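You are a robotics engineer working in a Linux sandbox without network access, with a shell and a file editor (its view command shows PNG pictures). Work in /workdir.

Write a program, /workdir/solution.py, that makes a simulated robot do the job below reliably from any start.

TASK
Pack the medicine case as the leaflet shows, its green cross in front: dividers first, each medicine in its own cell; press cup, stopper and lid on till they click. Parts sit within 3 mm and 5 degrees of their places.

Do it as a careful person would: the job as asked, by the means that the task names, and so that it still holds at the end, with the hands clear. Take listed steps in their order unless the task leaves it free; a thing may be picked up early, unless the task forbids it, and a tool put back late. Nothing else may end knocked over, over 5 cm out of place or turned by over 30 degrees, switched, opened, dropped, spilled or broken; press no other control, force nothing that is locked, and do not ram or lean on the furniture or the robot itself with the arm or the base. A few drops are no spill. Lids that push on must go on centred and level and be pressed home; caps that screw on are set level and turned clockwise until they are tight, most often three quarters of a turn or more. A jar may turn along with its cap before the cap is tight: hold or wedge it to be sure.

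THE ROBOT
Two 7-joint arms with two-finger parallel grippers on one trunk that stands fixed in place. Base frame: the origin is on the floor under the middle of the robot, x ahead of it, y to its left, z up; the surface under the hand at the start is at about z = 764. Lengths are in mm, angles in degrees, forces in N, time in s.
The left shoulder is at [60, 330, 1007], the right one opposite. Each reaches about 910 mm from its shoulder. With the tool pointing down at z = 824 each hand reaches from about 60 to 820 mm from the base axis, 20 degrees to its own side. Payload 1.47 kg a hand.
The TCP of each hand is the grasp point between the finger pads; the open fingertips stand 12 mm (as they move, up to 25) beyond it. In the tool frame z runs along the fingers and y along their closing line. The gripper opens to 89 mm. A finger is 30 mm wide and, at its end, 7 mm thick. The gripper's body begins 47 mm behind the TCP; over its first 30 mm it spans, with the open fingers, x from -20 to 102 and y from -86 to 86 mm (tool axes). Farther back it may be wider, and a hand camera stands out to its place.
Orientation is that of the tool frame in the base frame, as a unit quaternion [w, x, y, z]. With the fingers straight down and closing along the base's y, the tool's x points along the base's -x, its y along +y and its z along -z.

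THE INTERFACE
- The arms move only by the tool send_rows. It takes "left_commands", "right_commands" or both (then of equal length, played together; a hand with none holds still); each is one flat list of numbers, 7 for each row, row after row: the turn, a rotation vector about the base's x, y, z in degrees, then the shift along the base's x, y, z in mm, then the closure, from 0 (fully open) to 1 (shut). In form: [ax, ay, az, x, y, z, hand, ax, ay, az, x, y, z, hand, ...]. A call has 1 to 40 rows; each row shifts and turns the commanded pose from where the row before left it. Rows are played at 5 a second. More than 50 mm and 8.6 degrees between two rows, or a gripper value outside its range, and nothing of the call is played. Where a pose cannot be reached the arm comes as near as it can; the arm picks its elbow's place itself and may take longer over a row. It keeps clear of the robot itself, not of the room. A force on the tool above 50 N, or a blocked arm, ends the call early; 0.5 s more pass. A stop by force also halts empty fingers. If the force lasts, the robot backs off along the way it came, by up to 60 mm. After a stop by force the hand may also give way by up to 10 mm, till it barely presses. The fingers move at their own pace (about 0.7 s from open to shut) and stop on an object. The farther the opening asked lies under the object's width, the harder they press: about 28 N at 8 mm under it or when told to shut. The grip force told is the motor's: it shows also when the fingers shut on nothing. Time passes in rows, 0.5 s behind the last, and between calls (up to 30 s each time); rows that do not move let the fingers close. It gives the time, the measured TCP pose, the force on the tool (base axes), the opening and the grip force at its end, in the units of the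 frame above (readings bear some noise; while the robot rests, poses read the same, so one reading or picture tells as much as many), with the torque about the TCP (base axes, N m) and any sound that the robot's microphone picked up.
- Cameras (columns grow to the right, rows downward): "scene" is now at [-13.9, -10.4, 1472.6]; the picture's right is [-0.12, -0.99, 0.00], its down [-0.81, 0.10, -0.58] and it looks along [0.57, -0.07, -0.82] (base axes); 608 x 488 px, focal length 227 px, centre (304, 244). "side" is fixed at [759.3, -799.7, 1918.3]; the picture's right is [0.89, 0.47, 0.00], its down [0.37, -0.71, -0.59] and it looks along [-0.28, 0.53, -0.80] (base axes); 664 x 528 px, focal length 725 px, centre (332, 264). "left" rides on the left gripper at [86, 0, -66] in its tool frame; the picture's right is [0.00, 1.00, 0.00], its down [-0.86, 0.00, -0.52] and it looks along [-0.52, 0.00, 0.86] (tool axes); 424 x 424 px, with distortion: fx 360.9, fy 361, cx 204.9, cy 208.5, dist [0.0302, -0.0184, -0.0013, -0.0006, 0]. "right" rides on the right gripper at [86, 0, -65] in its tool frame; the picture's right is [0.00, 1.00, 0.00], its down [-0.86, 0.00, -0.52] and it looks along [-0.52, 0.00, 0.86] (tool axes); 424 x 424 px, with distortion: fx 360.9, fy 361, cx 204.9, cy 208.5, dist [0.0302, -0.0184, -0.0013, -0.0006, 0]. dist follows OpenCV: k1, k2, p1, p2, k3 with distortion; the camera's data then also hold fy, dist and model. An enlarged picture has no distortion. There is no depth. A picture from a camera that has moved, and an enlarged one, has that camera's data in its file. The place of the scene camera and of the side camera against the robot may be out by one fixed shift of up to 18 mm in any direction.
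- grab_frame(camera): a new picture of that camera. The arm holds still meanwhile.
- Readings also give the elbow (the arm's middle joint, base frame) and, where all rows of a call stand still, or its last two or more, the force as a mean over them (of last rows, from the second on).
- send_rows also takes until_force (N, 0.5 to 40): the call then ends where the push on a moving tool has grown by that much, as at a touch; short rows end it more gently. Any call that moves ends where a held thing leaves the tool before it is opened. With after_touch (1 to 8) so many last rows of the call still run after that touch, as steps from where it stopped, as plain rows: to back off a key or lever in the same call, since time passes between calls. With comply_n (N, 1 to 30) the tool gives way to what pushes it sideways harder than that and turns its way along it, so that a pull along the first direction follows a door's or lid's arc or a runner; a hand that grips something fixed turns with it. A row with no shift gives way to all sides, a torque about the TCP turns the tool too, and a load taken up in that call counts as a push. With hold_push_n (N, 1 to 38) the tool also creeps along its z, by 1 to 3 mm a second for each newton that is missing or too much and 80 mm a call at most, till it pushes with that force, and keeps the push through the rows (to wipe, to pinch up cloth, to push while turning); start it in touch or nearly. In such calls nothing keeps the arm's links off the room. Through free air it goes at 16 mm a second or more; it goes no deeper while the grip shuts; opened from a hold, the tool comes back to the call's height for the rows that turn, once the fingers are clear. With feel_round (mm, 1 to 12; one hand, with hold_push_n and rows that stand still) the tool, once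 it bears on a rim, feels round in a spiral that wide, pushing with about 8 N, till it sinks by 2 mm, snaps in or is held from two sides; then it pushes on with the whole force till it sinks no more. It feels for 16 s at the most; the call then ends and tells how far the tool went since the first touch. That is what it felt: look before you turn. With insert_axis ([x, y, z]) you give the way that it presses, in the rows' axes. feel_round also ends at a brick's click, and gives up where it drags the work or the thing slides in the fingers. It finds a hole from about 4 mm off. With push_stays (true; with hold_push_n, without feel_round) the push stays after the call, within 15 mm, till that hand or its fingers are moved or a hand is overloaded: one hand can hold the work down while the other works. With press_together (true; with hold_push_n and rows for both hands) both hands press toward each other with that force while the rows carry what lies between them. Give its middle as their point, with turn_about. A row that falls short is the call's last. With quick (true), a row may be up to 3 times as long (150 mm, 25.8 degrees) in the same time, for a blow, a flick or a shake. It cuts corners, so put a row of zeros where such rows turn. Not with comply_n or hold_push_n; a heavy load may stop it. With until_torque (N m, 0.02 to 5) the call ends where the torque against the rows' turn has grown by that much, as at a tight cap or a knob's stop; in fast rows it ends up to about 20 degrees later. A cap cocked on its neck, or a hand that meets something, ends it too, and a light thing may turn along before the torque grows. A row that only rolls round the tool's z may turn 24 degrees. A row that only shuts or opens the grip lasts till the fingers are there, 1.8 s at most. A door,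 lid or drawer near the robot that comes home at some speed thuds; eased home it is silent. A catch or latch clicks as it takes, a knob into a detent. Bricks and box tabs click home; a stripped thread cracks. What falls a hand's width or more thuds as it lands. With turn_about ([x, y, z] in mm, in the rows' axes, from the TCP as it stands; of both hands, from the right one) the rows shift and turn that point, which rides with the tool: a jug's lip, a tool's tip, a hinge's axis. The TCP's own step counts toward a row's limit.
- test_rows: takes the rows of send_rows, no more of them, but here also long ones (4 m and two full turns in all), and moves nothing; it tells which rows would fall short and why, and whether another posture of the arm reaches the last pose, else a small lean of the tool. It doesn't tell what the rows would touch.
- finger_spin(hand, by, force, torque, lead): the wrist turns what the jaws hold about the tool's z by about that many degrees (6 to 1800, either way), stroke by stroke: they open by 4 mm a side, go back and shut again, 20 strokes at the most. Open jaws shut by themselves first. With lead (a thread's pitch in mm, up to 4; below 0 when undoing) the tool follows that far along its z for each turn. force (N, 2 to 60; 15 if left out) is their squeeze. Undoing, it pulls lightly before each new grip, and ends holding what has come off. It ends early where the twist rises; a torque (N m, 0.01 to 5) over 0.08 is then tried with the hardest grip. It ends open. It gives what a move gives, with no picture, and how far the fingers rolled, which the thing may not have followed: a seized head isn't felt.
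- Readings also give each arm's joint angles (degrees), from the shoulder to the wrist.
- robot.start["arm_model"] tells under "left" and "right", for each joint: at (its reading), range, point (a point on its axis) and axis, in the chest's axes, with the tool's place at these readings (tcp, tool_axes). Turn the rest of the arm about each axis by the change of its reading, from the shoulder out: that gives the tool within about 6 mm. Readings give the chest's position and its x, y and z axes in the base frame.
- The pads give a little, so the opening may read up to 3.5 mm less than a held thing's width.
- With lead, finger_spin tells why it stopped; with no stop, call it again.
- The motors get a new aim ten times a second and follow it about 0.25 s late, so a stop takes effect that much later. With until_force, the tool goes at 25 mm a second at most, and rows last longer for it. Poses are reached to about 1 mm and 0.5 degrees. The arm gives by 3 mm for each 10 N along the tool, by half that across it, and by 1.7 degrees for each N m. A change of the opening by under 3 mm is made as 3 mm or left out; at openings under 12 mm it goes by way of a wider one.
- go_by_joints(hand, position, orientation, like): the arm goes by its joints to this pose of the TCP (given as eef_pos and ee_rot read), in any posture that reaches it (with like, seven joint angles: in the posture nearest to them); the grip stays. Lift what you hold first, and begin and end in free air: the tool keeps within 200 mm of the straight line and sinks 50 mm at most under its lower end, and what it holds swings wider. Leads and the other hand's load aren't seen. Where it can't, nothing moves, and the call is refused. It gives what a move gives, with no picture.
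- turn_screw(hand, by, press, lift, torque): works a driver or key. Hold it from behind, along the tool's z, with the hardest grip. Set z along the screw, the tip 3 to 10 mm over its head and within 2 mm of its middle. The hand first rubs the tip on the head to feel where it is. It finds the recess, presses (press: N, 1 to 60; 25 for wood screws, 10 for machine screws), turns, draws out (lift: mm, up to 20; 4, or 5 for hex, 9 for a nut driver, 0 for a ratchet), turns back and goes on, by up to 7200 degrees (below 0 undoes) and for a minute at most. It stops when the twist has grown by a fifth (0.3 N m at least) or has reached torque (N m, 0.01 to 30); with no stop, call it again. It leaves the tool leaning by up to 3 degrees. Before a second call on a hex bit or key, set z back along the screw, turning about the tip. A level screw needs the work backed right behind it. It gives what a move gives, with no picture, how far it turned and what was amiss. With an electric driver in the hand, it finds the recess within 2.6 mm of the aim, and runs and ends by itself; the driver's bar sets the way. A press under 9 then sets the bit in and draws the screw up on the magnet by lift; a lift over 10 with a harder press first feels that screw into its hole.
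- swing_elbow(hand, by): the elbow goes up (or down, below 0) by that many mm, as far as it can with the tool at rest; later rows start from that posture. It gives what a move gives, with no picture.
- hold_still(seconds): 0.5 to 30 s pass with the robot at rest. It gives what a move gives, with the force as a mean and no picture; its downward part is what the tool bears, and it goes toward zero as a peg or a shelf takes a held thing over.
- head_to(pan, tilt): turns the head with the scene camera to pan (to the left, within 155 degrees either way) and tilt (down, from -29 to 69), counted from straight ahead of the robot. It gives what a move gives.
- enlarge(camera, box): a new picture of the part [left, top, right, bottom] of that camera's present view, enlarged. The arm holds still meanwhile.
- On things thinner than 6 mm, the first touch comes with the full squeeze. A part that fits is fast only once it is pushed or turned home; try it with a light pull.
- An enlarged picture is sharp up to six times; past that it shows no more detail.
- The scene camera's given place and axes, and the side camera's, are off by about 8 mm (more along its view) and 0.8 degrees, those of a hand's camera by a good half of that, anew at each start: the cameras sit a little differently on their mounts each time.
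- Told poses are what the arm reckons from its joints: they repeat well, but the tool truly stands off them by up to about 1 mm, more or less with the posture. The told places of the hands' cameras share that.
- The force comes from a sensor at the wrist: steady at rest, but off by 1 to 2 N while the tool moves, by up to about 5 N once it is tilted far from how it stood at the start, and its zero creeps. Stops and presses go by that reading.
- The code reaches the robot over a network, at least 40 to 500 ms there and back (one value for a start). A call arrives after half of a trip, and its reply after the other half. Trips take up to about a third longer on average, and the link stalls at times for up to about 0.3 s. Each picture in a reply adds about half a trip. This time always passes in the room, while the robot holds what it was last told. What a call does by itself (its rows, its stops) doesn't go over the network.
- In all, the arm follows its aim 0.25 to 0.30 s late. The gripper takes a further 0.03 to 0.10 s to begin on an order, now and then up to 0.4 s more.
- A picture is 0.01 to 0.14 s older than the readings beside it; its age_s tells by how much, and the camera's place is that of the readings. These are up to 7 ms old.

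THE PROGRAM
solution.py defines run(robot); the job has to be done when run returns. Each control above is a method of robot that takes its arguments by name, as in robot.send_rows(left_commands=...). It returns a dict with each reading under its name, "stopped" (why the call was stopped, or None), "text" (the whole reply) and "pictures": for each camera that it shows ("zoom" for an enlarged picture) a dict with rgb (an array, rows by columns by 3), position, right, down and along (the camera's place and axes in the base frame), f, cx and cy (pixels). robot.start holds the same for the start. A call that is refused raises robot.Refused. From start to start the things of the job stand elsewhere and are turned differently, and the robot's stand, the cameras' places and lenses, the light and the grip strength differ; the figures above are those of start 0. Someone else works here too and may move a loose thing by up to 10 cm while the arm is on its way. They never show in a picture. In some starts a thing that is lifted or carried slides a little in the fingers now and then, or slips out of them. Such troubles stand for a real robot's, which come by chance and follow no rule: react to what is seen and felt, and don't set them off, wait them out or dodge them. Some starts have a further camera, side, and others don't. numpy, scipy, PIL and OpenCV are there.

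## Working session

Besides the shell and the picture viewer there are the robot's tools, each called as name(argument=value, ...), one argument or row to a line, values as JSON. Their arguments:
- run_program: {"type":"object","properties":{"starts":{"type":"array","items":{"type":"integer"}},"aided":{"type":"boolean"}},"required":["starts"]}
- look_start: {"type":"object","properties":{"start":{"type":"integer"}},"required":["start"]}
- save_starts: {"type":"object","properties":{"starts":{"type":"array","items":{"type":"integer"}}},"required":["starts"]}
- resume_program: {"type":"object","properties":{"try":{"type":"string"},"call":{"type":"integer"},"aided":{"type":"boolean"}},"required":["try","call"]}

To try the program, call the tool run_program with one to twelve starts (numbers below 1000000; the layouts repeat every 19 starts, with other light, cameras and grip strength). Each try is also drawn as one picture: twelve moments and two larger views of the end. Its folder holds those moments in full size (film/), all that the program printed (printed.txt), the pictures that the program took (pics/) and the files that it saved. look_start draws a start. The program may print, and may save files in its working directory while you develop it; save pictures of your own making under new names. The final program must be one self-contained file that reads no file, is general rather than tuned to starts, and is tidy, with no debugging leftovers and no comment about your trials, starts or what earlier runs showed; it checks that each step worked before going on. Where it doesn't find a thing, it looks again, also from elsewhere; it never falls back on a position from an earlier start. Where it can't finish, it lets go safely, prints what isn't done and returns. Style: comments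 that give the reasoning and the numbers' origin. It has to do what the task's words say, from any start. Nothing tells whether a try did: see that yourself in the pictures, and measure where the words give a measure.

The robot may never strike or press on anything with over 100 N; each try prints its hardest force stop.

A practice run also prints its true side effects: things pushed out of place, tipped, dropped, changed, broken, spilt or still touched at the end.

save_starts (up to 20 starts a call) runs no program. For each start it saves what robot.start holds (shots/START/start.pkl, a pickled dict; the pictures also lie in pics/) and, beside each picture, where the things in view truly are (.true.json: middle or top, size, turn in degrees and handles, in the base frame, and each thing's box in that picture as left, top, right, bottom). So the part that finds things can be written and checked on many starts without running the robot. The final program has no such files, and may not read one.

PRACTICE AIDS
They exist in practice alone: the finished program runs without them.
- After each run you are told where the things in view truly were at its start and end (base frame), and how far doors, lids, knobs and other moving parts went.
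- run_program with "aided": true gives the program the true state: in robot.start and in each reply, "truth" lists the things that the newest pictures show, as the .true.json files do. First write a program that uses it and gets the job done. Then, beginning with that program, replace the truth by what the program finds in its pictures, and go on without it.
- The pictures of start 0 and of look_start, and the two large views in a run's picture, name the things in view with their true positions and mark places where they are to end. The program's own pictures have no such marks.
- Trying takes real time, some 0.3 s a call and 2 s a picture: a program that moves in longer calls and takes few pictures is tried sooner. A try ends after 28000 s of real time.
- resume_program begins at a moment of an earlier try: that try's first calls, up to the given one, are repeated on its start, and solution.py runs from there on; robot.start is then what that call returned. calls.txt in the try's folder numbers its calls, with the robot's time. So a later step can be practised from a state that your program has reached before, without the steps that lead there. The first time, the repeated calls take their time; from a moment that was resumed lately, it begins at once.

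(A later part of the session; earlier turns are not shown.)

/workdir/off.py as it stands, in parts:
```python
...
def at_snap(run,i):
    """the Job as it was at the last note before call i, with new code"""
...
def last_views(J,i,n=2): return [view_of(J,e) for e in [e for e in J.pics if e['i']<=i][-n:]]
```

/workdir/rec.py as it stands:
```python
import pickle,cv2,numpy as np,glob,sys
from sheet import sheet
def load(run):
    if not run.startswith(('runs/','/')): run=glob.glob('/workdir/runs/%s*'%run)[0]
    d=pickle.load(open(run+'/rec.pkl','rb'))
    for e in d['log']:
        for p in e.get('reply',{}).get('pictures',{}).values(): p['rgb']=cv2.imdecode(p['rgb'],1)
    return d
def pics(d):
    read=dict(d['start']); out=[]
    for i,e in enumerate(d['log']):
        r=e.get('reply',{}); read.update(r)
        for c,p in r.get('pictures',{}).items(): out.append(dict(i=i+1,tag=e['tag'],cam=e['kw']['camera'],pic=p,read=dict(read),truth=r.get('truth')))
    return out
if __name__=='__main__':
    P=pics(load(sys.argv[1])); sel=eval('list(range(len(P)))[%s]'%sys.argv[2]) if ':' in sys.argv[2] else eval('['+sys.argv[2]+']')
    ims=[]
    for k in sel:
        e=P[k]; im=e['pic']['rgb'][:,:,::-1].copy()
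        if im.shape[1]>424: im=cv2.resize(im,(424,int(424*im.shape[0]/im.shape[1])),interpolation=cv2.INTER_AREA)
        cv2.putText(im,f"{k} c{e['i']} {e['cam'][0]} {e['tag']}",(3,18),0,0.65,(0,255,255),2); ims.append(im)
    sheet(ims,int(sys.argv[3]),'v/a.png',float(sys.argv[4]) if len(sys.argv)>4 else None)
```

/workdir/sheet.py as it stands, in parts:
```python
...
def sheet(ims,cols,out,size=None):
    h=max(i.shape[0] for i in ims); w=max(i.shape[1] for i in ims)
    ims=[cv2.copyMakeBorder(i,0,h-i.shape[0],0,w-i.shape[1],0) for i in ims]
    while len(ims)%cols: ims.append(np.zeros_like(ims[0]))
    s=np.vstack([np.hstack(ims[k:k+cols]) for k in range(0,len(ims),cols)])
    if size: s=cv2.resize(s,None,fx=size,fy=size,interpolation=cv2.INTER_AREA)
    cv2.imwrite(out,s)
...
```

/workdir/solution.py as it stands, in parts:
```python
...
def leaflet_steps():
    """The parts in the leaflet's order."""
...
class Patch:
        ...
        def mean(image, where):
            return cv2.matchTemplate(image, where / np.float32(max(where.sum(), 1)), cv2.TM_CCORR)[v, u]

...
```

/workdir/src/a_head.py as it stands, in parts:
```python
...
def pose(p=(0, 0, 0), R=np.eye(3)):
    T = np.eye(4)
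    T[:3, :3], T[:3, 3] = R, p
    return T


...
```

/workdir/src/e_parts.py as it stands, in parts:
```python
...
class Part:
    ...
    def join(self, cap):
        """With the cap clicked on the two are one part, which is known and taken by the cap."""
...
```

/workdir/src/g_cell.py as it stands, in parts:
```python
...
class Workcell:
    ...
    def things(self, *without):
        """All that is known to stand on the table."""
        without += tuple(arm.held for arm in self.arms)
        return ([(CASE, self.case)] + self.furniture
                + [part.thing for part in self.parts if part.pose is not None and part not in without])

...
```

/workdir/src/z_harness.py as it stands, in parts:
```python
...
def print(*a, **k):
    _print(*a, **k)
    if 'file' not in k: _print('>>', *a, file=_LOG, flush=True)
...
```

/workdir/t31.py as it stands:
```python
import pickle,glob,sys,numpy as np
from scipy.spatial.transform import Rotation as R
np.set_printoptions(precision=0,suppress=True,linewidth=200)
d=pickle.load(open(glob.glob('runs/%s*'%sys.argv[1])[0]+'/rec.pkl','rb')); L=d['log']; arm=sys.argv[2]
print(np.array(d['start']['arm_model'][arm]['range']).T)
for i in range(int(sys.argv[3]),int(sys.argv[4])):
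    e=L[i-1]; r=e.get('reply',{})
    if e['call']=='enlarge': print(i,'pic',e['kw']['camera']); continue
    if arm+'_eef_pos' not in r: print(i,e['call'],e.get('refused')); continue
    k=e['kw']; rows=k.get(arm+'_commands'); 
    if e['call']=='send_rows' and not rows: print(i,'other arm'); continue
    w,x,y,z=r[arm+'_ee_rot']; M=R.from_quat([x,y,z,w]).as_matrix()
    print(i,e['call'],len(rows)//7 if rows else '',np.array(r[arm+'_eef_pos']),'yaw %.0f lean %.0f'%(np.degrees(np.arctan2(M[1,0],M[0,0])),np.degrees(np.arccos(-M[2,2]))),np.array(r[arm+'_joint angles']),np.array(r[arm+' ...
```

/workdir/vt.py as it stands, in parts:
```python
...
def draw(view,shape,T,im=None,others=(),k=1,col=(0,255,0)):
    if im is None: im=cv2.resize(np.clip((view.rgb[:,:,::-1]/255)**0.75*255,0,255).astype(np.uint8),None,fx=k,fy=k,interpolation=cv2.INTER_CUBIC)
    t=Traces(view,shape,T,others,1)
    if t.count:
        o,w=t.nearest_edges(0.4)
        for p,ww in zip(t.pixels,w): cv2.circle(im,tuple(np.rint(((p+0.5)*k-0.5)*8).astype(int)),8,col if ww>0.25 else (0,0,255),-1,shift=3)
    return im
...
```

```bash
cd /workdir && python3 - <<'E'
import pickle,glob,numpy as np
np.set_printoptions(precision=0,suppress=True,linewidth=200)
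for run in sorted(glob.glob('runs/015_start*'))[:6]:
    d=pickle.load(open(run+'/rec.pkl','rb')); L=d['log']; read=dict(d['start'])
    for e in L[:9]:
        r=e.get('reply',{})
        if e['call']=='go_by_joints':
            a=e['kw']['hand']; j0=np.array(read[a+'_joint angles']); j1=np.array(r[a+'_joint angles'])
            print(j0,'->',j1,'like',np.array(e['kw']['like']),'dt %.1f'%(r['t']-read['t']),'wall %.1f'%e['wall'],np.array(r[a+'_eef_pos'])-e['kw']['position'],{k:v for k,v in r.items() if not k.startswith(('left','right','truth','pict','chest','t'))})
        read.update(r)
E
python3 t31.py 015_start42 right 253 292
```

```text
[  47.  -56.  -41.  124.  -34.  102. -167.] -> [-26. -34.  -1. 127.  -0.  87.  -7.] like [-27. -34.   0. 127.   0.  87.  -7.] dt 4.9 wall 7.0 [0. 0. 0.] {'stopped': None, 'head pan, tilt': [-9.1, 52.7]}
[  54.  -62.  -42.  123.  -38.  107. -162.] -> [-26. -34.  -1. 127.  -0.  87.  -7.] like [-27. -34.   0. 127.  -0.  87.  -7.] dt 4.8 wall 7.1 [0. 1. 0.] {'stopped': None, 'head pan, tilt': [-9.1, 52.7]}
[  35.  -49.  -38.  125.  -28.   96. -175.] -> [-26. -34.  -1. 127.  -0.  86.  -7.] like [-27. -34.   0. 127.   0.  87.  -7.] dt 5.0 wall 6.5 [-0.  0.  0.] {'stopped': None, 'head pan, tilt': [-13.6, 51.3]}
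[-57. -37.  20. 127.  12.  88. 139.] -> [-26. -34.  -1. 127.  -0.  87.  -7.] like [-27. -34.   0. 127.   0.  87.  -7.] dt 3.8 wall 4.9 [0. 0. 0.] {'stopped': None, 'head pan, tilt': [-13.6, 51.3]}
[  57.  -64.  -42.  123.  -40.  109. -159.] -> [-26. -34.  -1. 127.  -0.  87.  -7.] like [-27. -34.   0. 127.   0.  87.  -7.] dt 3.8 wall 7.4 [ 0.  0. -0.] {'stopped': None, 'head pan, tilt': [5.0, 38.7]}
[  42.  -53.  -40.  124.  -31.  100. -171.] -> [-25. -34.  -2. 127.  -1.  87.  -6.] like [-27. -34.   0. 127.   0.  87.  -7.] dt 4.7 wall 7.2 [-0.  0.  0.] {'stopped': None, 'head pan, tilt': [5.0, 38.7]}
[  58.  -65.  -42.  123.  -40.  109. -159.] -> [-26. -34.  -1. 127.  -1.  87.  -6.] like [-27. -34.   0. 127.  -0.  87.  -7.] dt 4.1 wall 5.5 [-0.  0.  0.] {'stopped': None, 'head pan, tilt': [2.7, 49.2]}
[  50.  -59.  -42.  124.  -36.  104. -165.] -> [-26. -34.  -1. 127.  -1.  87.  -7.] like [-27. -34.   0. 127.  -0.  87.  -7.] dt 4.3 wall 5.6 [ 0. -0.  0.] {'stopped': None, 'head pan, tilt': [2.7, 49.3]}
[  50.  -59.  -42.  124.  -36.  104. -165.] -> [-26. -34.  -1. 127.  -1.  87.  -6.] like [-27. -34.   0. 127.  -0.  87.  -7.] dt 4.6 wall 7.6 [ 0. -0.  0.] {'stopped': None, 'head pan, tilt': [-15.4, 53.5]}
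[  56.  -63.  -42.  123.  -39.  108. -160.] -> [-26. -34.  -1. 127.  -1.  86.  -7.] like [-27. -34.   0. 127.  -0.  87.  -7.] dt 3.8 wall 5.6 [ 0. -0.  0.] {'stopped': None, 'head pan, tilt': [-15.4, 53.5]}
[  47.  -57.  -41.  124.  -34.  102. -167.] -> [-26. -34.  -1. 127.  -1.  87.  -7.] like [-27. -34.   0. 127.   0.  87.  -7.] dt 3.9 wall 5.8 [-0.  0.  0.] {'stopped': None, 'head pan, tilt': [-4.9, 48.7]}
[-32. -34.   3. 127.   2.  87. 150.] -> [-26. -34.  -1. 127.  -1.  87.  -7.] like [-27. -34.   0. 127.  -0.  87.  -7.] dt 4.7 wall 7.0 [ 0.  0. -0.] {'stopped': None, 'head pan, tilt': [-4.9, 48.7]}
[[-175. -116. -175.   -3. -175.  -95. -175.]
 [ 175.  118.  175.  181.  175.  178.  175.]]
253 pic right
254 send_rows 9 [ 423. -271.  871.] yaw 115 lean 60 [ -1.   3.  40. 145. -64.  73. -32.] [ 118. -297. 1297.] F [ 1. -1. -1.] w 88.7 t 577.9  []
255 swing_elbow  [ 422. -272.  871.] yaw 115 lean 59 [ -1.   3.  40. 145. -64.  73. -32.] [ 117. -297. 1297.] F [ 1. -2. -0.] w 88.7 t 579.1  ['row 1']
256 pic right
257 send_rows 1 [ 422. -272.  871.] yaw 115 lean 60 [ -1.   3.  40. 145. -64.  73. -32.] [ 117. -297. 1297.] F [ 1. -2. -1.] w 53.9 t 581.3  []
258 send_rows 10 [ 424. -271.  826.] yaw 114 lean 60 [  1.  14.  39. 143. -71.  75. -23.] [ 169. -295. 1282.] F [ 1. -2. -1.] w 53.9 t 584.3  []
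259 send_rows 1 [ 424. -272.  826.] yaw 115 lean 60 [  1.  14.  39. 143. -71.  75. -23.] [ 168. -296. 1282.] F [ 1. -1. -0.] w 36.0 t 585.8  []
260 send_rows 4 [ 423. -271.  871.] yaw 115 lean 60 [ -0.   3.  40. 145. -64.  73. -32.] [ 118. -296. 1297.] F [ 1. -2. -1.] w 36.0 t 587.6  []
261 send_rows 28 [ 448. -308.  846.] yaw -0 lean 31 [ 12. -12.  -4. 168.  19.  -8. -12.] [  54. -335. 1305.] F [-1. -0. -0.] w 36.0 t 594.2  []
262 send_rows 1 [ 442. -316.  834.] yaw 0 lean 30 [  5.  -9.   4. 169.  21. -10. -13.] [  63. -326. 1305.] F [-1. -0. -0.] w 36.0 t 595.4  []
263 other arm
264 pic right
265 pic left
266 send_rows 6 [ 441. -315.  810.] yaw -1 lean 30 [  9.  -2.  -2. 170.  12. -18.  -5.] [ 102. -325. 1302.] F [-0. -0. -0.] w 36.0 t 601.7  []
267 pic right
268 pic left
269 send_rows 1 [ 441. -316.  810.] yaw -1 lean 31 [  9.  -1.  -3. 170.  10. -20.  -4.] [ 105. -325. 1301.] F [-1. -0.  0.] w 36.0 t 606.4  []
270 send_rows 10 [ 442. -316.  802.] yaw -1 lean 31 [  9.   1.  -3. 170.   8. -22.  -2.] [ 118. -324. 1299.] F [-1. -0.  0.] w 36.0 t 609.2 stopped in row 10 (right hand): the forc []
271 send_rows 1 [ 441. -316.  802.] yaw -1 lean 31 [  9.   1.  -3. 170.   8. -22.  -2.] [ 117. -324. 1299.] F [-0. -0.  0.] w 53.9 t 610.6  []
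272 send_rows 5 [ 441. -316.  847.] yaw -1 lean 31 [  1. -12.  10. 170.  25.  -9. -14.] [  47. -322. 1304.] F [-1. -1.  0.] w 53.9 t 612.5  []
273 send_rows 1 [ 441. -316.  847.] yaw -1 lean 31 [  1. -12.  10. 170.  25.  -9. -14.] [  47. -321. 1304.] F [-0. -0. -0.] w 88.7 t 614.1  []
274 send_rows 13 [ 507. -315.  928.] yaw 0 lean 2 [-89. -10.  88. 123.  12.  60.  -8.] [ 112. -278. 1295.] F [-1. -0. -0.] w 88.7 t 618.0  []
275 swing_elbow  [ 507. -315.  928.] yaw 0 lean 2 [-89. -10.  88. 123.  12.  60.  -8.] [ 112. -278. 1295.] F [-1. -0. -0.] w 88.7 t 619.2  ['row 1']
276 pic right
277 send_rows 14 [ 455. -275.  927.] yaw 105 lean 2 [ -46.  -18.   52.  135.   14.   56. -108.] [  47. -258. 1295.] F [-1. -1. -1.] w 88.7 t 623.8  []
278 swing_elbow  [ 455. -275.  927.] yaw 105 lean 2 [ -34.  -15.   41.  136.    9.   56. -104.] [  49. -282. 1301.] F [-0. -1. -1.] w 88.7 t 625.2  ['row 1']
279 pic right
280 send_rows 18 [ 439. -318.  848.] yaw 0 lean 31 [  1. -12.  17. 164.  63.  -6. -47.] [  50. -315. 1304.] F [-1. -0.  0.] w 88.7 t 635.9  []
281 swing_elbow  [ 440. -318.  848.] yaw 0 lean 31 [  1. -12.  17. 164.  63.  -6. -47.] [  50. -315. 1304.] F [-1. -0. -0.] w 88.7 t 637.2  ['row 1']
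282 pic right
283 send_rows 1 [ 440. -318.  848.] yaw 0 lean 31 [  1. -12.  17. 164.  63.  -6. -47.] [  50. -315. 1304.] F [-1. -1.  0.] w 53.9 t 639.4  []
284 send_rows 9 [ 440. -318.  803.] yaw 1 lean 31 [ 56.   0. -52. 170.   5. -21.  -2.] [ 113. -326. 1300.] F [-1. -0.  0.] w 53.9 t 642.1  []
285 send_rows 1 [ 440. -318.  804.] yaw 0 lean 31 [ 56.   0. -52. 170.   5. -21.  -2.] [ 112. -326. 1300.] F [-1. -0.  0.] w 36.3 t 643.6  []
286 send_rows 4 [ 439. -317.  848.] yaw 1 lean 31 [ 40.  -8. -20. 154. 106. -13. -91.] [  79. -337. 1304.] F [-0. -0.  0.] w 36.3 t 645.9  []
287 send_rows 18 [ 471. -329.  881.] yaw -40 lean 43 [ 148.  -64. -134.   64.  171.  -95. -133.] [ 316. -447. 1103.] F [-2.  0. -0.] w 36.3 t 650.7  ['row 18 (row 18: joint 6 at its end (1 is at the shoulder); short by 5.0 mm and 5.0 degrees)']
288 send_rows 1 [ 469. -319.  877.] yaw -40 lean 43 [ 148.  -64. -133.   66.  171.  -93. -132.] [ 316. -446. 1104.] F [-2.  0. -0.] w 36.3 t 651.9  []
289 swing_elbow  [ 469. -319.  876.] yaw -40 lean 43 [ 149.  -63. -137.   66.  173.  -93. -134.] [ 317. -442. 1108.] F [-2.  0.  0.] w 36.3 t 653.2  ['row 1']
290 send_rows 18 [ 469. -319.  835.] yaw -40 lean 44 [ 143.  -73. -120.   67.  157.  -92. -125.] [ 319. -465. 1065.] F [-2.  0.  0.] w 36.3 t 657.5 stopped in row 17 (right hand): the forc []
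291 send_rows 1 [ 469. -319.  835.] yaw -40 lean 44 [ 143.  -73. -120.   67.  157.  -92. -125.] [ 319. -465. 1065.] F [-2.  0.  0.] w 48.4 t 658.9  []
```

```bash
cd /workdir && cat > t32.py <<'E'
# held/measure/inspect notes against the truth
import pickle,glob,sys,numpy as np,re
np.set_printoptions(precision=1,suppress=True,linewidth=200)
import solution as S
N={'plasters':'plaster carton','tablet tube':'tablet tube','gauze':'gauze roll','syrup':'cough syrup bottle','stopper':'tube stopper','cup':'dosing cup','balm':'balm jar','lotion':'lotion bottle','saline':'saline carton','eye drops':'eye drop bottle','lid':'case lid','long divider':'long divider'}
parts={p.name:p for p in S.leaflet_steps()}
rows=[]
for run in sorted(glob.glob('runs/%s*'%sys.argv[1])):
    d=pickle.load(open(run+'/rec.pkl','rb')); L=d['log']
    for l in open(run+'/log.txt'):
        m=re.match(r'c(\d+) t\d+ (held|measure|inspect) (.*?) at \[(.*?)\] tilt ([\d.]+) e([\d.]+) c([-\d.]+)',l)
        if not m or 'False' in l: continue
        c,what,name=int(m[1]),m[2],m[3]; p=np.array(m[4].split(),float); tl=float(m[5])
        e=[e for e in L[:c] if e['call']=='enlarge'][-2:]
        T=[t for x in e for t in x['reply'].get('truth') or []]
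        cand=[t for t in T if t['name']==N.get(name,'short divider')]
        if not cand: rows.append((run[-2:],c,what,name,None,tl,None,m[6],m[7])); continue
        t=min(cand,key=lambda t:np.linalg.norm(np.array(t['centre'])-p))
        h=parts[name].shape.middle[2]
        err=p+[0,0,h]-t['centre'] if tl<15 else None
        rows.append((run[-2:],c,what,name,err,tl,t.get('tilt'),m[6],m[7]))
if len(sys.argv)>2:
    for r in rows:
        if sys.argv[2] in r[3] and r[2] in sys.argv[3]: print(*r)
else:
    for what in ('measure','held','inspect'):
        for name in parts:
            R=[r for r in rows if r[2]==what and r[3]==name and r[4] is not None and np.abs(r[4]).max()<30]
            if R:
                E=np.array([r[4] for r in R]); tt=np.array([r[5]-(r[6] or 0) for r in R])
                print('%-8s %-16s n=%3d mean'%(what,name,len(R)),E.mean(0),'sd',E.std(0),'max',np.abs(E).max(0),'tilt err max %.1f'%np.abs(tt).max())
E
python3 t32.py 015; python3 t32.py 015 gauze held | head -40
```

```text
measure  long divider     n= 14 mean [-0.2  0.2  0.8] sd [1.5 0.9 1. ] max [2.9 1.8 2.2] tilt err max 1.5
measure  short divider 1  n= 16 mean [-0.   0.2  0.9] sd [1.4 0.5 0.6] max [2.6 1.1 2. ] tilt err max 0.4
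measure  short divider 2  n= 13 mean [-0.1  0.3  0.6] sd [1.6 0.4 0.8] max [3.1 1.2 2.1] tilt err max 1.0
measure  short divider 3  n= 18 mean [-0.2  0.2  0.7] sd [1.6 0.6 0.8] max [3.7 1.3 1.9] tilt err max 1.2
measure  plasters         n= 22 mean [-0.  0.  0.] sd [0.6 0.6 0.4] max [1.4 1.1 0.9] tilt err max 0.0
measure  tablet tube      n= 34 mean [0.  0.7 0.8] sd [0.8 0.6 0.4] max [1.5 2.  2. ] tilt err max 0.8
measure  gauze            n= 18 mean [ 0.4 -0.4  1.2] sd [0.5 0.4 0.5] max [1.2 1.  2.6] tilt err max 0.0
measure  syrup            n=  9 mean [0.2 0.1 0.8] sd [0.7 0.6 0.6] max [1.3 1.  2.1] tilt err max 0.0
measure  stopper          n=  7 mean [-0.   0.1  1.4] sd [0.8 0.5 1.1] max [1.2 1.3 4. ] tilt err max 0.0
measure  cup              n= 13 mean [0.3 0.4 0.1] sd [0.8 0.5 0.7] max [1.5 1.4 2.2] tilt err max 0.0
measure  balm             n=  3 mean [-0.1 -0.1  0.2] sd [0.6 0.3 0.2] max [0.9 0.5 0.4] tilt err max 0.0
measure  lotion           n=  3 mean [0.1 0.5 0.3] sd [0.8 0.2 0.2] max [1.  0.8 0.6] tilt err max 0.0
measure  saline           n=  5 mean [ 0.1 -0.1  0.4] sd [1.2 0.2 0.4] max [1.4 0.4 0.7] tilt err max 0.0
measure  eye drops        n=  4 mean [0.5 0.1 0.4] sd [0.7 0.4 0.2] max [1.5 0.5 0.6] tilt err max 0.0
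measure  lid              n=  2 mean [ 0.1  0.5 -1.1] sd [0.9 0.2 0.1] max [1.  0.7 1.3] tilt err max 0.0
held     long divider     n= 36 mean [-0.1  0.6  0.2] sd [0.7 0.8 0.6] max [1.8 1.9 1.5] tilt err max 1.6
held     short divider 1  n= 33 mean [0.3 0.2 0.3] sd [1.2 0.7 1.1] max [2.5 1.4 2.9] tilt err max 1.1
held     short divider 2  n= 36 mean [ 0.2 -0.1  0.1] sd [0.6 0.7 0.6] max [1.4 1.6 1.4] tilt err max 0.9
held     short divider 3  n= 67 mean [ 0.2 -0.   0.4] sd [0.8 0.6 0.6] max [2.  1.4 1.4] tilt err max 0.9
held     plasters         n= 46 mean [-0.9 -0.5 -0.7] sd [0.8 0.7 0.9] max [2.2 1.6 2.1] tilt err max 1.0
held     tablet tube      n= 15 mean [0.1 0.5 0.3] sd [0.9 0.6 1.1] max [1.6 1.8 2.9] tilt err max 1.3
held     gauze            n= 77 mean [0.9 0.3 1.1] sd [1.  1.4 1.4] max [3.5 4.1 4.2] tilt err max 6.4
held     syrup            n= 22 mean [0.4 0.  0.5] sd [0.6 0.5 0.8] max [1.4 1.1 1.8] tilt err max 1.6
held     stopper          n= 12 mean [0.  0.2 0.6] sd [1.  0.5 0.7] max [1.6 1.  1.7] tilt err max 0.8
held     cup              n= 18 mean [0.2 0.1 0.3] sd [0.8 0.3 0.4] max [1.5 0.7 1. ] tilt err max 1.4
held     balm             n=  6 mean [0.1 0.3 0.4] sd [1.  0.2 0.7] max [1.6 0.5 1.2] tilt err max 0.5
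held     lotion           n=  8 mean [-0.2 -0.2 -0.3] sd [0.7 0.6 0.8] max [1.  1.1 2. ] tilt err max 0.5
held     saline           n= 10 mean [-0.2  0.1 -0. ] sd [1.3 0.5 0.6] max [2.1 0.9 1.1] tilt err max 1.3
held     eye drops        n= 10 mean [0.3 0.3 0.1] sd [1.  0.7 1. ] max [1.9 1.3 2. ] tilt err max 0.9
held     lid              n=  4 mean [-0.5 -0.  -0.8] sd [1.  0.3 0.2] max [1.8 0.4 1. ] tilt err max 0.8
inspect  long divider     n= 11 mean [-0.1  0.  -0.2] sd [0.9 0.7 0.7] max [1.4 1.1 1.2] tilt err max 0.0
inspect  short divider 1  n= 11 mean [-1.4  0.1  0.2] sd [1.9 0.3 0.9] max [4.6 0.6 2.5] tilt err max 0.0
inspect  short divider 2  n= 10 mean [-1.3  0.2 -0.4] sd [1.4 0.4 0.9] max [2.8 0.9 2. ] tilt err max 0.0
inspect  short divider 3  n=  8 mean [-1.5  0.5 -0.1] sd [1.9 0.5 1. ] max [3.5 1.3 2.4] tilt err max 0.0
inspect  plasters         n= 14 mean [-0.1  0.4 -0.1] sd [0.9 0.7 0.8] max [2.  2.2 1.2] tilt err max 1.8
inspect  tablet tube      n= 14 mean [0.  0.2 0.9] sd [0.7 0.8 0.8] max [1.4 1.6 2.4] tilt err max 0.9
inspect  gauze            n= 12 mean [0.5 0.4 1.3] sd [0.9 0.5 0.9] max [1.6 1.6 2.8] tilt err max 0.0
inspect  syrup            n= 12 mean [ 0.2 -0.1  0.3] sd [0.8 0.6 0.9] max [1.2 1.2 1.6] tilt err max 0.0
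inspect  stopper          n=  1 mean [0.3 0.5 1.3] sd [0. 0. 0.] max [0.3 0.5 1.3] tilt err max 0.0
inspect  cup              n=  6 mean [ 0.2  0.1 -0.3] sd [0.6 0.3 0.5] max [1.1 0.5 1.1] tilt err max 0.0
inspect  balm             n=  6 mean [ 0.2 -0.1 -0.1] sd [0.8 0.4 0.6] max [1.2 0.7 1.2] tilt err max 0.0
inspect  lotion           n=  6 mean [-0.1  0.3  0. ] sd [0.8 0.2 0.6] max [1.2 0.7 0.9] tilt err max 0.0
inspect  saline           n=  6 mean [ 0.   0.2 -0.2] sd [1.2 0.6 0.8] max [1.6 0.8 1.5] tilt err max 0.0
inspect  eye drops        n=  6 mean [ 0.  -0.1 -0.1] sd [1.1 0.7 0.9] max [1.7 1.1 1.9] tilt err max 1.2
inspect  lid              n=  2 mean [ 0.   0.1 -1. ] sd [0.6 0.5 0.3] max [0.6 0.6 1.3] tilt err max 0.0
43 329 held gauze [ 0.4  0.1 -1.9] 6.4 0 0.44 0.72
43 332 held gauze [ 0.2 -0.7  2.6] 5.4 6 0.52 0.60
43 337 held gauze [3.5 4.1 3.1] 2.5 1 0.50 0.65
43 342 held gauze [2.  1.7 2.7] 1.4 3 0.52 0.63
43 347 held gauze [2.3 2.1 2. ] 0.7 2 0.51 0.64
43 352 held gauze [2.1 2.  1.4] 3.4 3 0.55 0.64
43 376 held gauze [ 0.3 -0.3 -1.3] 4.6 0 0.48 0.71
43 379 held gauze [ 0.4 -1.5  2.6] 4.5 4 0.56 0.60
43 384 held gauze [1.9 0.8 2.5] 0.2 0 0.50 0.67
43 389 held gauze [2.6 3.4 2.1] 3.8 1 0.53 0.65
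43 394 held gauze [1.2 0.4 2.2] 2.7 5 0.55 0.60
43 399 held gauze [2.  2.  1.3] 0.6 2 0.52 0.65
43 423 held gauze [ 1.  -0.8 -1.1] 4.7 0 0.47 0.74
43 426 held gauze [ 0.7 -1.5  2. ] 4.5 5 0.53 0.63
43 431 held gauze [ 2.2  1.6 -0.3] 5.5 0 0.48 0.69
43 436 held gauze [ 1.  -0.2  0.4] 0.3 6 0.52 0.62
43 441 held gauze [1.  0.1 0.3] 0.3 6 0.51 0.63
43 446 held gauze [ 0.3 -0.4  1. ] 0.4 6 0.51 0.62
43 470 held gauze [ 1.1 -0.1 -1.1] 4.8 0 0.46 0.76
43 473 held gauze [ 0.6 -0.3  0.2] 1.3 5 0.53 0.66
43 478 held gauze [-0.3 -2.6  3.9] 8.9 6 0.54 0.68
43 483 held gauze [1.2 1.4 2.5] 1.9 2 0.53 0.73
43 488 held gauze [3.1 2.6 0.9] 6.1 0 0.52 0.71
43 493 held gauze [-1.  -2.5  4.2] 8.8 6 0.55 0.67
43 517 held gauze [ 0.6 -0.3 -1.4] 4.8 0 0.49 0.77
43 520 held gauze [ 1.  -1.   0.2] 0.4 5 0.55 0.67
43 525 held gauze [-0.5 -1.7  2.7] 5.9 5 0.56 0.69
43 530 held gauze [3.4 4.  2.6] 3.6 0 0.50 0.72
43 535 held gauze [-0.1 -1.1  2.5] 4.0 4 0.55 0.69
43 540 held gauze [2.2 2.1 0.9] 5.6 0 0.50 0.73
43 562 held gauze [ 0.2 -0.2 -1.2] 4.9 0 0.49 0.78
43 565 held gauze [1.3 0.4 0.8] 1.0 5 0.53 0.69
43 570 held gauze [ 0.1 -0.6  0.7] 0.5 6 0.55 0.68
43 575 held gauze [ 0.4 -0.5  0.2] 0.6 5 0.53 0.68
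43 580 held gauze [ 0.2 -0.3  0.8] 0.4 6 0.52 0.68
43 585 held gauze [-0.2 -2.2  2.9] 6.4 6 0.58 0.68
43 609 held gauze [ 0.4  0.4 -1.2] 4.8 0 0.50 0.78
43 612 held gauze [ 0.4 -1.3  2.5] 5.0 5 0.56 0.67
43 617 held gauze [2.  1.9 0.6] 5.3 0 0.51 0.74
43 622 held gauze [ 1.3 -1.   0.3] 0.5 5 0.52 0.67
```

```bash
cd /workdir && cat off.py dv.py vt.py
```

```text
# offline: a Job without a robot
exec(open('/workdir/dv.py').read())
import json
class NoRobot:
    Refused=KeyError
def blank(k):
    r=NoRobot(); r.start=pickle.load(open(f'/workdir/shots/{k}/start.pkl','rb')); J=Job(r); J.front=np.eye(4)
    T={}; shorts={}
    for f in glob.glob(f'/workdir/shots/{k}/**/*.true.json',recursive=True):
        j=json.load(open(f)); j=j['things'] if isinstance(j,dict) and 'things' in j else j
        for t in j:
            T[t['name']]=t
    K=np.array(T['long divider']['centre'])-[105,290,17]; J.case=pose(K); J.T=T
    J.furniture=[(LEAFLET,pose(K+[360,0,-8]))]
    for p in J.parts:
        if 'short' in p.name: p.pose=pose(K+[-60+45*(int(p.name[-1])-1),210,0])
        elif p.name=='lid': p.pose=pose(K+[155,0,0])
        elif TN[p.name] in T:
            t=T[TN[p.name]]; R=turn(Z,t['yaw']+90)
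            if t.get('tilt',0)>60: R=turn(Z,t['yaw'])@turn(Y,90)
            p.pose=pose(np.array(t['centre'])-R@p.shape.middle,R)
        if p.pose is not None: p.last_seen=apply(p.pose,p.shape.middle)
    for a in J.arms:
        a.aim=J.parked(a); J.link.readings[a.name+'_joint angles']=a.posture(a.aim)
    return J
def fill(J,name):
    for p in J.parts:
        if p.name==name: return p
        p.pose=J.goal(p); p.packed=True
def show(J,p,pl):
    if pl is None: return 'NONE'
    kind='hand over' if pl.goal is None else 'direct' if np.allclose(pl.goal,J.goal(p)) else 'stand' if tilt(pl.goal)<5 else 'lay'
    return '%s %s cost %.1f w%.0f z%.0f lean %.0f'%(kind,pl.arm.name,pl.cost,pl.hold.width,pl.hold.point[2],angle_between(pl.take.tool[:3,2],-Z))
def at_snap(run,i):
    """the Job as it was at the last note before call i, with new code"""
    d=load(run) if isinstance(run,str) else run; r=NoRobot(); r.start=d['start']; J=Job(r); s=[s for s in d['snaps'] if s['i']<=i][-1]
    J.case,J.front=s['case'],s['front']; J.furniture=[(LEAFLET if k==0 else Shape(Solid(pts)),T) for k,(pts,T) in enumerate(s['furniture'])]
    P={p.name:p for p in J.parts}
    for n in ('stopper','cup'):
        if s['parts'][n][1]: P[n].base.join(P[n])
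    for n,v in s['parts'].items(): P[n].pose,P[n].packed,P[n].clicked,P[n].last_seen,P[n].ruled_out=v
    for a,v in zip(J.arms,s['arms']):
        a.camera.seat,a.camera.offset,a.camera.white,a.aim,a.asked,h,hold,a.in_hand=v; a.held=P.get(h); a.hold=hold and Hold(*hold)
    for e in d['log'][:i]: J.link.readings.update(e.get('reply',{}))
    J.P=P; J.d=d; J.pics=[e for e in pics(d) if e['cam']!='scene']; return J
def view_of(J,e):
    g=[]
    for a in J.arms:
        n=a.name; w,x,y,z=e['read'][n+'_ee_rot']; g.append((gripper(round(e['read'][n+'_gripper_width']))[n!=e['cam']],a.camera.offset@pose(e['read'][n+'_eef_pos'],Rotation.from_quat([x,y,z,w]).as_matrix())))
    return View(e['pic'],J.arms[e['cam']=='right'].camera,g)
def last_views(J,i,n=2): return [view_of(J,e) for e in [e for e in J.pics if e['i']<=i][-n:]]
# offline vision helpers: calibrated views of a recorded run
import os
for f in ['a_head','b_shapes','c_vision','d_arm','e_parts','f_find','g_cell','h_job']: exec(open(f'/workdir/src/{f}.py').read())
exec(open('/workdir/vt.py').read())
TN={'plasters':'plaster carton','tablet tube':'tablet tube','gauze':'gauze roll','syrup':'cough syrup bottle','stopper':'tube stopper','cup':'dosing cup','balm':'balm jar','lotion':'lotion bottle','saline':'saline carton','eye drops':'eye drop bottle','lid':'case lid','long divider':'long divider'}
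FING=Shape(box(31,(44,57),(-30,12)),box(31,(-57,-44),(-30,12)))
def prepared(run):
    d=load(run); Tt=truths(d); P=pics(d); K=pose(Tt['K']); cams={c:Camera(c) for c in ('left','right','scene')}
    for e in P:
        g=[]
        if e['cam']!='scene':
            w,x,y,z=e['read'][e['cam']+'_ee_rot']; g=[(FING,pose(e['read'][e['cam']+'_eef_pos'],Rotation.from_quat([x,y,z,w]).as_matrix()))]
        e['view']=View(e['pic'],cams[e['cam']],g)
    cal=pickle.load(open(run+'/cal.pkl','rb'))
    for c in cal: cams[c].seat=cal[c][0]; cams[c].white=(np.exp(np.median(cal[c][2],axis=0))-14).astype(np.float32); cams[c].K=cal[c][1]
    return d,Tt,P,cams
# offline helpers
from rec import *
import time
np.set_printoptions(precision=2,suppress=True,linewidth=160)
def draw(view,shape,T,im=None,others=(),k=1,col=(0,255,0)):
    if im is None: im=cv2.resize(np.clip((view.rgb[:,:,::-1]/255)**0.75*255,0,255).astype(np.uint8),None,fx=k,fy=k,interpolation=cv2.INTER_CUBIC)
    t=Traces(view,shape,T,others,1)
    if t.count:
        o,w=t.nearest_edges(0.4)
        for p,ww in zip(t.pixels,w): cv2.circle(im,tuple(np.rint(((p+0.5)*k-0.5)*8).astype(int)),8,col if ww>0.25 else (0,0,255),-1,shift=3)
    return im
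def truths(d):
    T={}
    for r in [d['start']]+[e.get('reply',{}) for e in d['log']]:
        for t in r.get('truth') or []:
            if t['name']=='short divider': T.setdefault('shorts',{})[round(t['centre'][0]/5)]=t
            T.setdefault(t['name'],t)
    T['K']=np.array(T['long divider']['centre'])-[105,290,17]
    return T
RUNS=sorted(glob.glob('/workdir/runs/01[12]_*'))
```

```bash
cd /workdir && cat > t33.py <<'E'
exec(open('off.py').read())
d=load('015_start43'); ims=[]
for c in (329,332,337):
    J=at_snap(d,c); a=J.arms[1]; p=a.held; V=last_views(J,c)
    sn=[s for s in d['snaps'] if s['i']>c][0]
    T=a.pose@sn['arms'][1][7]
    for v in V:
        ims.append(draw(v,p.shape,T,others=J.things()))
sheet(ims,2,'v/a.png',1.3)
E
python3 t33.py
python3 - <<'E'
import pickle,glob,numpy as np,collections
from scipy.spatial.transform import Rotation as R
# true in-hand motion: truth at the first picture after the carry
for run in sorted(glob.glob('/workdir/runs/015_start*')):
    out=[]
    d=pickle.load(open(run+'/rec.pkl','rb')); L=d['log']; prev=None
    for l in open(run+'/log.txt'):
        w=l.split()
        if len(w)>3 and w[2]=='held' and prev=='closed':
            out.append(' '.join(w[3:5])[:9]+l[l.rindex('['):].strip())
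        if len(w)>3: prev=w[2]
    big=[o for o in out if np.abs(np.array(o[o.index('[')+1:-1].split(),float)).max()>2.5]
    print(run[-2:],len(out),big)
E
```

```text
38 7 []
39 7 []
41 1 ['long divi[-2.1 -0.6  4.8  0.5  0.4  0.1]']
42 7 []
43 19 ['plasters [ 1.3 -0.4 -3.2  1.8  0.1  0.1]', 'gauze at[ 0.6  0.   1.9  0.3  6.1 -0. ]', 'gauze at[-0.5  0.6  2.4  0.4  4.5 -0.2]', 'gauze at[-0.2  0.5  2.2 -0.3  4.4 -0. ]', 'gauze at[ 0.5  0.2  2.4 -0.5  4.9 -0. ]', 'gauze at[ 0.6  0.5  2.4 -0.2  4.8 -0. ]', 'gauze at[-0.5  0.1  4.1  0.3  4.9 -0. ]', 'gauze at[ 1.2 -0.   2.1  0.7  4.6 -0.2]', 'gauze at[-0.9 -0.2  1.6  0.2  4.9 -0.1]', 'gauze at[ 1.2  0.1  2.9  0.3  5.  -0.1]', 'gauze at[ 0.3  0.1  1.8  0.6  4.3 -0.1]', 'gauze at[ 0.4 -0.1  2.3  0.4  4.9 -0. ]']
44 5 []
45 29 []
47 12 ['long divi[-1.   0.2  4.5 -1.4  0.3  0.2]', 'stopper a[-0.2  0.6  3.   0.4  0.6  0. ]']
48 6 ['short div[-2.9 -1.3  9.8  0.9 11.8 -0.2]']
50 12 []
52 28 ['short div[-0.5 -0.5  3.2  0.9 -4.   0. ]', 'cup at[ 1.  -0.1  2.8  0.   0.4 -0.1]', 'cup at[ 0.9 -0.   3.9  0.   1.  -0. ]', 'cup at[ 0.7  0.2  4.2  0.   1.4 -0. ]', 'cup at[ 0.4 -0.1  4.7  0.1  1.  -0. ]', 'syrup at[ 0.5 -0.   5.8 -0.2  0.9 -0.3]']
54 16 ['cup at[ 2.6 -0.9  0.4 -0.2  0.7 -0.1]']
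```

View /workdir/v/a.png

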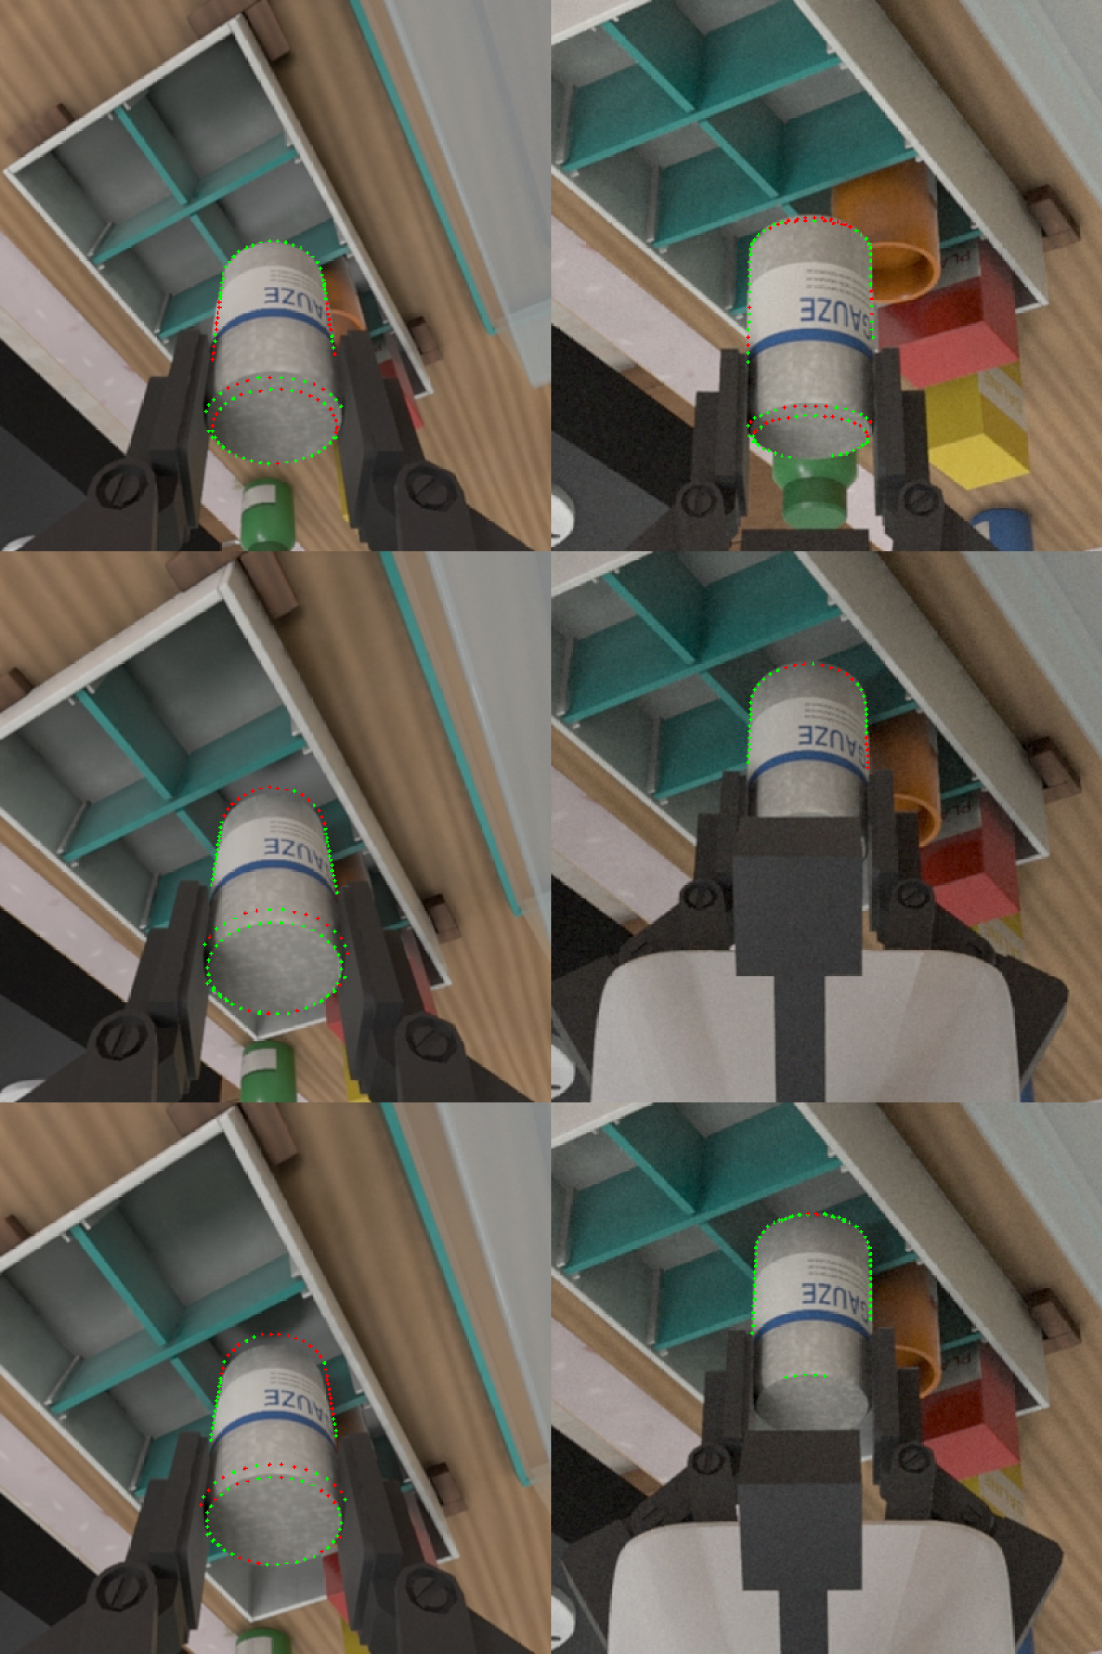

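```bash
cd /workdir && grep -A200 -m1 "inspect eye drops" runs/015_start45/log.txt | cut -c1-130 | grep -vE "hover|closed" | head -70
```

```text
c666 t1090 inspect eye drops at [453.6 138.  774.1] tilt 0.0 e0.62 c0.78 s1.5
c666 t1090 off eye drops [ 0.5  0.1 -1.2] 0.1
c675 t1110 inspect plasters at [505.9 -16.6 774.9] tilt 0.0 e0.76 c0.79 s2.4
c675 t1110 off plasters [-0.4 -2.  -0. ] 1.2
c675 t1110 inspect tablet tube at [505.5  36.5 776.4] tilt 0.0 e0.60 c0.85 s3.0
c675 t1110 off tablet tube [-1.2  0.4  1.5] 0.1
c675 t1110 inspect gauze at [506.3  86.9 775.7] tilt 0.0 e0.52 c0.64 s2.6
c675 t1110 off gauze [-0.9  0.   0.9] 0.1
c675 t1110 inspect syrup at [508.1 138.2 775.4] tilt 0.0 e0.68 c0.62 s3.0
c675 t1110 off syrup [0.5 0.6 0.6] 0.1
c675 t1110 inspect balm at [453.4 -15.6 775.2] tilt 0.0 e0.56 c0.82 s2.4
c675 t1110 off balm [ 1.6 -1.5  0.1] 0.1
c675 t1110 inspect lotion at [453.1  37.3 775.3] tilt 0.0 e0.62 c0.72 s2.5
c675 t1110 off lotion [0.9 0.7 0.4] 0.1
c675 t1110 inspect saline at [452.   87.5 775.2] tilt 0.0 e0.83 c0.68 s2.5
c675 t1110 off saline [-0.7  0.2  0.3] 0.2
c675 t1110 inspect eye drops at [454.4 139.1 775.4] tilt 0.0 e0.63 c0.76 s2.5
c675 t1110 off eye drops [1.4 1.  0.5] 0.1
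c680 t1127 measure plasters at [506.5 -16.5 776. ] tilt 0.0 e0.76 c0.73 s1.7 True
c680 t1127 off plasters [-0.5 -2.2 -0.4] 0.7
c680 t1127 plan plasters right 2.6 31 False False 0
c691 t1150 held plasters at [ 478.1 -113.4  801.7] tilt 0.2 e0.75 c0.76 s1.4 [-0.2 -0.4 -0.1  0.2  0.3 -0.3]
c694 t1152 held plasters at [ 478.7 -113.8  779. ] tilt 0.7 e0.73 c0.78 s1.4 [ 0.1  0.5  0.4 -0.6  0.1  0. ]
c696 t1156 down plasters -1.6 [-0.4 -0.8  0.9] [-0.8 -0.1 -1.6 -0.1  0.1  0.2]
c705 t1168 measure plasters at [ 479.6 -112.7  772.5] tilt 0.0 e0.65 c0.84 s2.0 True
c705 t1168 off plasters [-27.4 -98.4  -3.8] 0.3
c705 t1168 plan plasters right 0.0 31 False False 0
c717 t1189 held plasters at [ 477.7 -162.5  800.3] tilt 0.4 e0.74 c0.77 s1.4 [-1.9  0.1  1.4 -0.4  0.1 -0.6]
c720 t1191 held plasters at [ 479.6 -162.9  779.4] tilt 0.3 e0.72 c0.77 s1.4 [-0.1  0.2  0.5 -0.4  0.1  0.3]
c722 t1195 down plasters -2.1 [ 0.  -0.6  0.4] [ 0.1  0.4 -2.1 -0.3 -0.2 -0.3]
c731 t1207 measure plasters at [ 481.1 -162.5  772.4] tilt 0.0 e0.66 c0.83 s2.0 True
c731 t1207 off plasters [ -25.9 -148.3   -4. ] 1.0
c731 t1207 plan plasters right 0.0 31 False False 0
c743 t1227 held plasters at [ 476.1 -213.5  800.7] tilt 0.7 e0.72 c0.77 s1.4 [-2.5  0.6  1.6 -1.   0.1 -0.3]
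c746 t1229 held plasters at [ 479.  -213.5  780.4] tilt 0.2 e0.71 c0.77 s1.4 [ 0.1  0.2  0.2 -0.   0.  -0.1]
c748 t1233 down plasters -2.0 [-0.1 -0.6  1.4] [ 0.1 -0.1 -2.   0.3 -0.2  0.3]
c755 t1242 measure plasters at [ 480.5 -212.   771.6] tilt 0.0 e0.66 c0.81 s2.0 True
c755 t1242 off plasters [ -26.6 -197.8   -4.7] 0.3
c755 t1242 plan plasters right 0.0 31 False False 0
c766 t1259 held plasters at [ 477.1 -213.5  801.7] tilt 0.3 e0.72 c0.77 s1.4 [-1.2  0.4  0.9 -0.5  0.4 -0.9]
c769 t1261 held plasters at [ 478.6 -212.8  779.8] tilt 0.3 e0.72 c0.77 s1.4 [-0.3  0.2  0.2 -0.3  0.1  0.3]
c771 t1265 down plasters -1.6 [-1.  -0.6  2.8] [-0.1  0.  -1.6  0.1 -0.1  0.2]
c778 t1274 measure plasters at [ 480.1 -212.2  771.6] tilt 0.0 e0.65 c0.81 s2.0 True
c778 t1274 off plasters [ -27.  -198.    -4.7] 0.3
c778 t1274 plan plasters right 0.0 31 False False 0
c789 t1291 held plasters at [ 477.6 -213.4  801.7] tilt 0.4 e0.75 c0.77 s1.4 [-1.2  0.5  0.8 -0.7  0.1 -0.6]
c792 t1293 held plasters at [ 478.6 -213.2  780.1] tilt 0.3 e0.72 c0.78 s1.4 [ 0.2  0.5  0.4 -0.4  0.3 -0.3]
c794 t1297 down plasters -1.7 [-0.1 -0.6  0.6] [ 0.1 -0.2 -1.7  0.5  0.   0.1]
c801 t1306 measure plasters at [ 479.8 -212.2  771.8] tilt 0.0 e0.70 c0.81 s2.0 True
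c801 t1306 off plasters [ -27.2 -197.9   -4.6] 0.8
c801 t1306 plan plasters right 0.0 31 False False 0
c812 t1322 held plasters at [ 477.7 -213.4  801.6] tilt 0.7 e0.73 c0.77 s1.4 [-0.7  0.1  1.1 -0.3  0.4 -0.6]
c815 t1325 held plasters at [ 478.5 -213.3  780. ] tilt 0.3 e0.72 c0.79 s1.4 [-0.1  0.4  0.2 -0.1  0.   0.2]
c817 t1328 down plasters -1.9 [-0.4 -0.8  2.3] [-0.  -0.1 -1.9 -0.2 -0.2  0.3]
c824 t1337 measure plasters at [ 480.3 -212.6  771.4] tilt 0.0 e0.72 c0.81 s2.0 True
c824 t1337 off plasters [ -26.8 -198.4   -5. ] 0.1
c824 t1337 plan plasters right 0.0 31 False False 0
c835 t1354 held plasters at [ 477.6 -213.3  801.2] tilt 0.4 e0.71 c0.77 s1.4 [-0.7 -0.1  1.1 -0.2  0.4 -0.9]
c838 t1356 held plasters at [ 477.7 -213.3  779.6] tilt 0.4 e0.70 c0.78 s1.4 [-0.3  0.   0.  -0.   0.   0.1]
c840 t1360 down plasters -1.6 [-0.5 -0.7  2.3] [-0.1  0.5 -1.6 -0.4  0.1  0.2]
c847 t1369 measure plasters at [ 479.6 -212.9  771.4] tilt 0.0 e0.72 c0.81 s2.0 True
c847 t1369 off plasters [ -27.5 -198.6   -5. ] 0.7
c847 t1369 plan plasters right 0.0 31 False False 0
c858 t1386 held plasters at [ 477.6 -213.1  802.1] tilt 0.7 e0.72 c0.77 s1.4 [-0.6  0.7  0.2 -0.8  0.3 -0.4]
c861 t1388 held plasters at [ 477.5 -212.9  780.1] tilt 0.3 e0.71 c0.78 s1.4 [-0.1  0.   0.1 -0.  -0.1 -0. ]
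c863 t1392 down plasters -1.5 [-0.8 -1.3  2.7] [-0.2  0.5 -1.5 -0.3  0.2  0.3]
c870 t1401 measure plasters at [ 479.7 -212.6  771.5] tilt 0.0 e0.69 c0.81 s2.0 True
c870 t1401 off plasters [ -27.3 -198.3   -4.8] 0.1
c870 t1401 plan plasters right 0.0 31 False False 0
c881 t1419 held plasters at [ 477.7 -212.3  802.1] tilt 0.4 e0.75 c0.76 s1.4 [-0.2  0.4  0.8 -0.4  0.3 -0.7]
```

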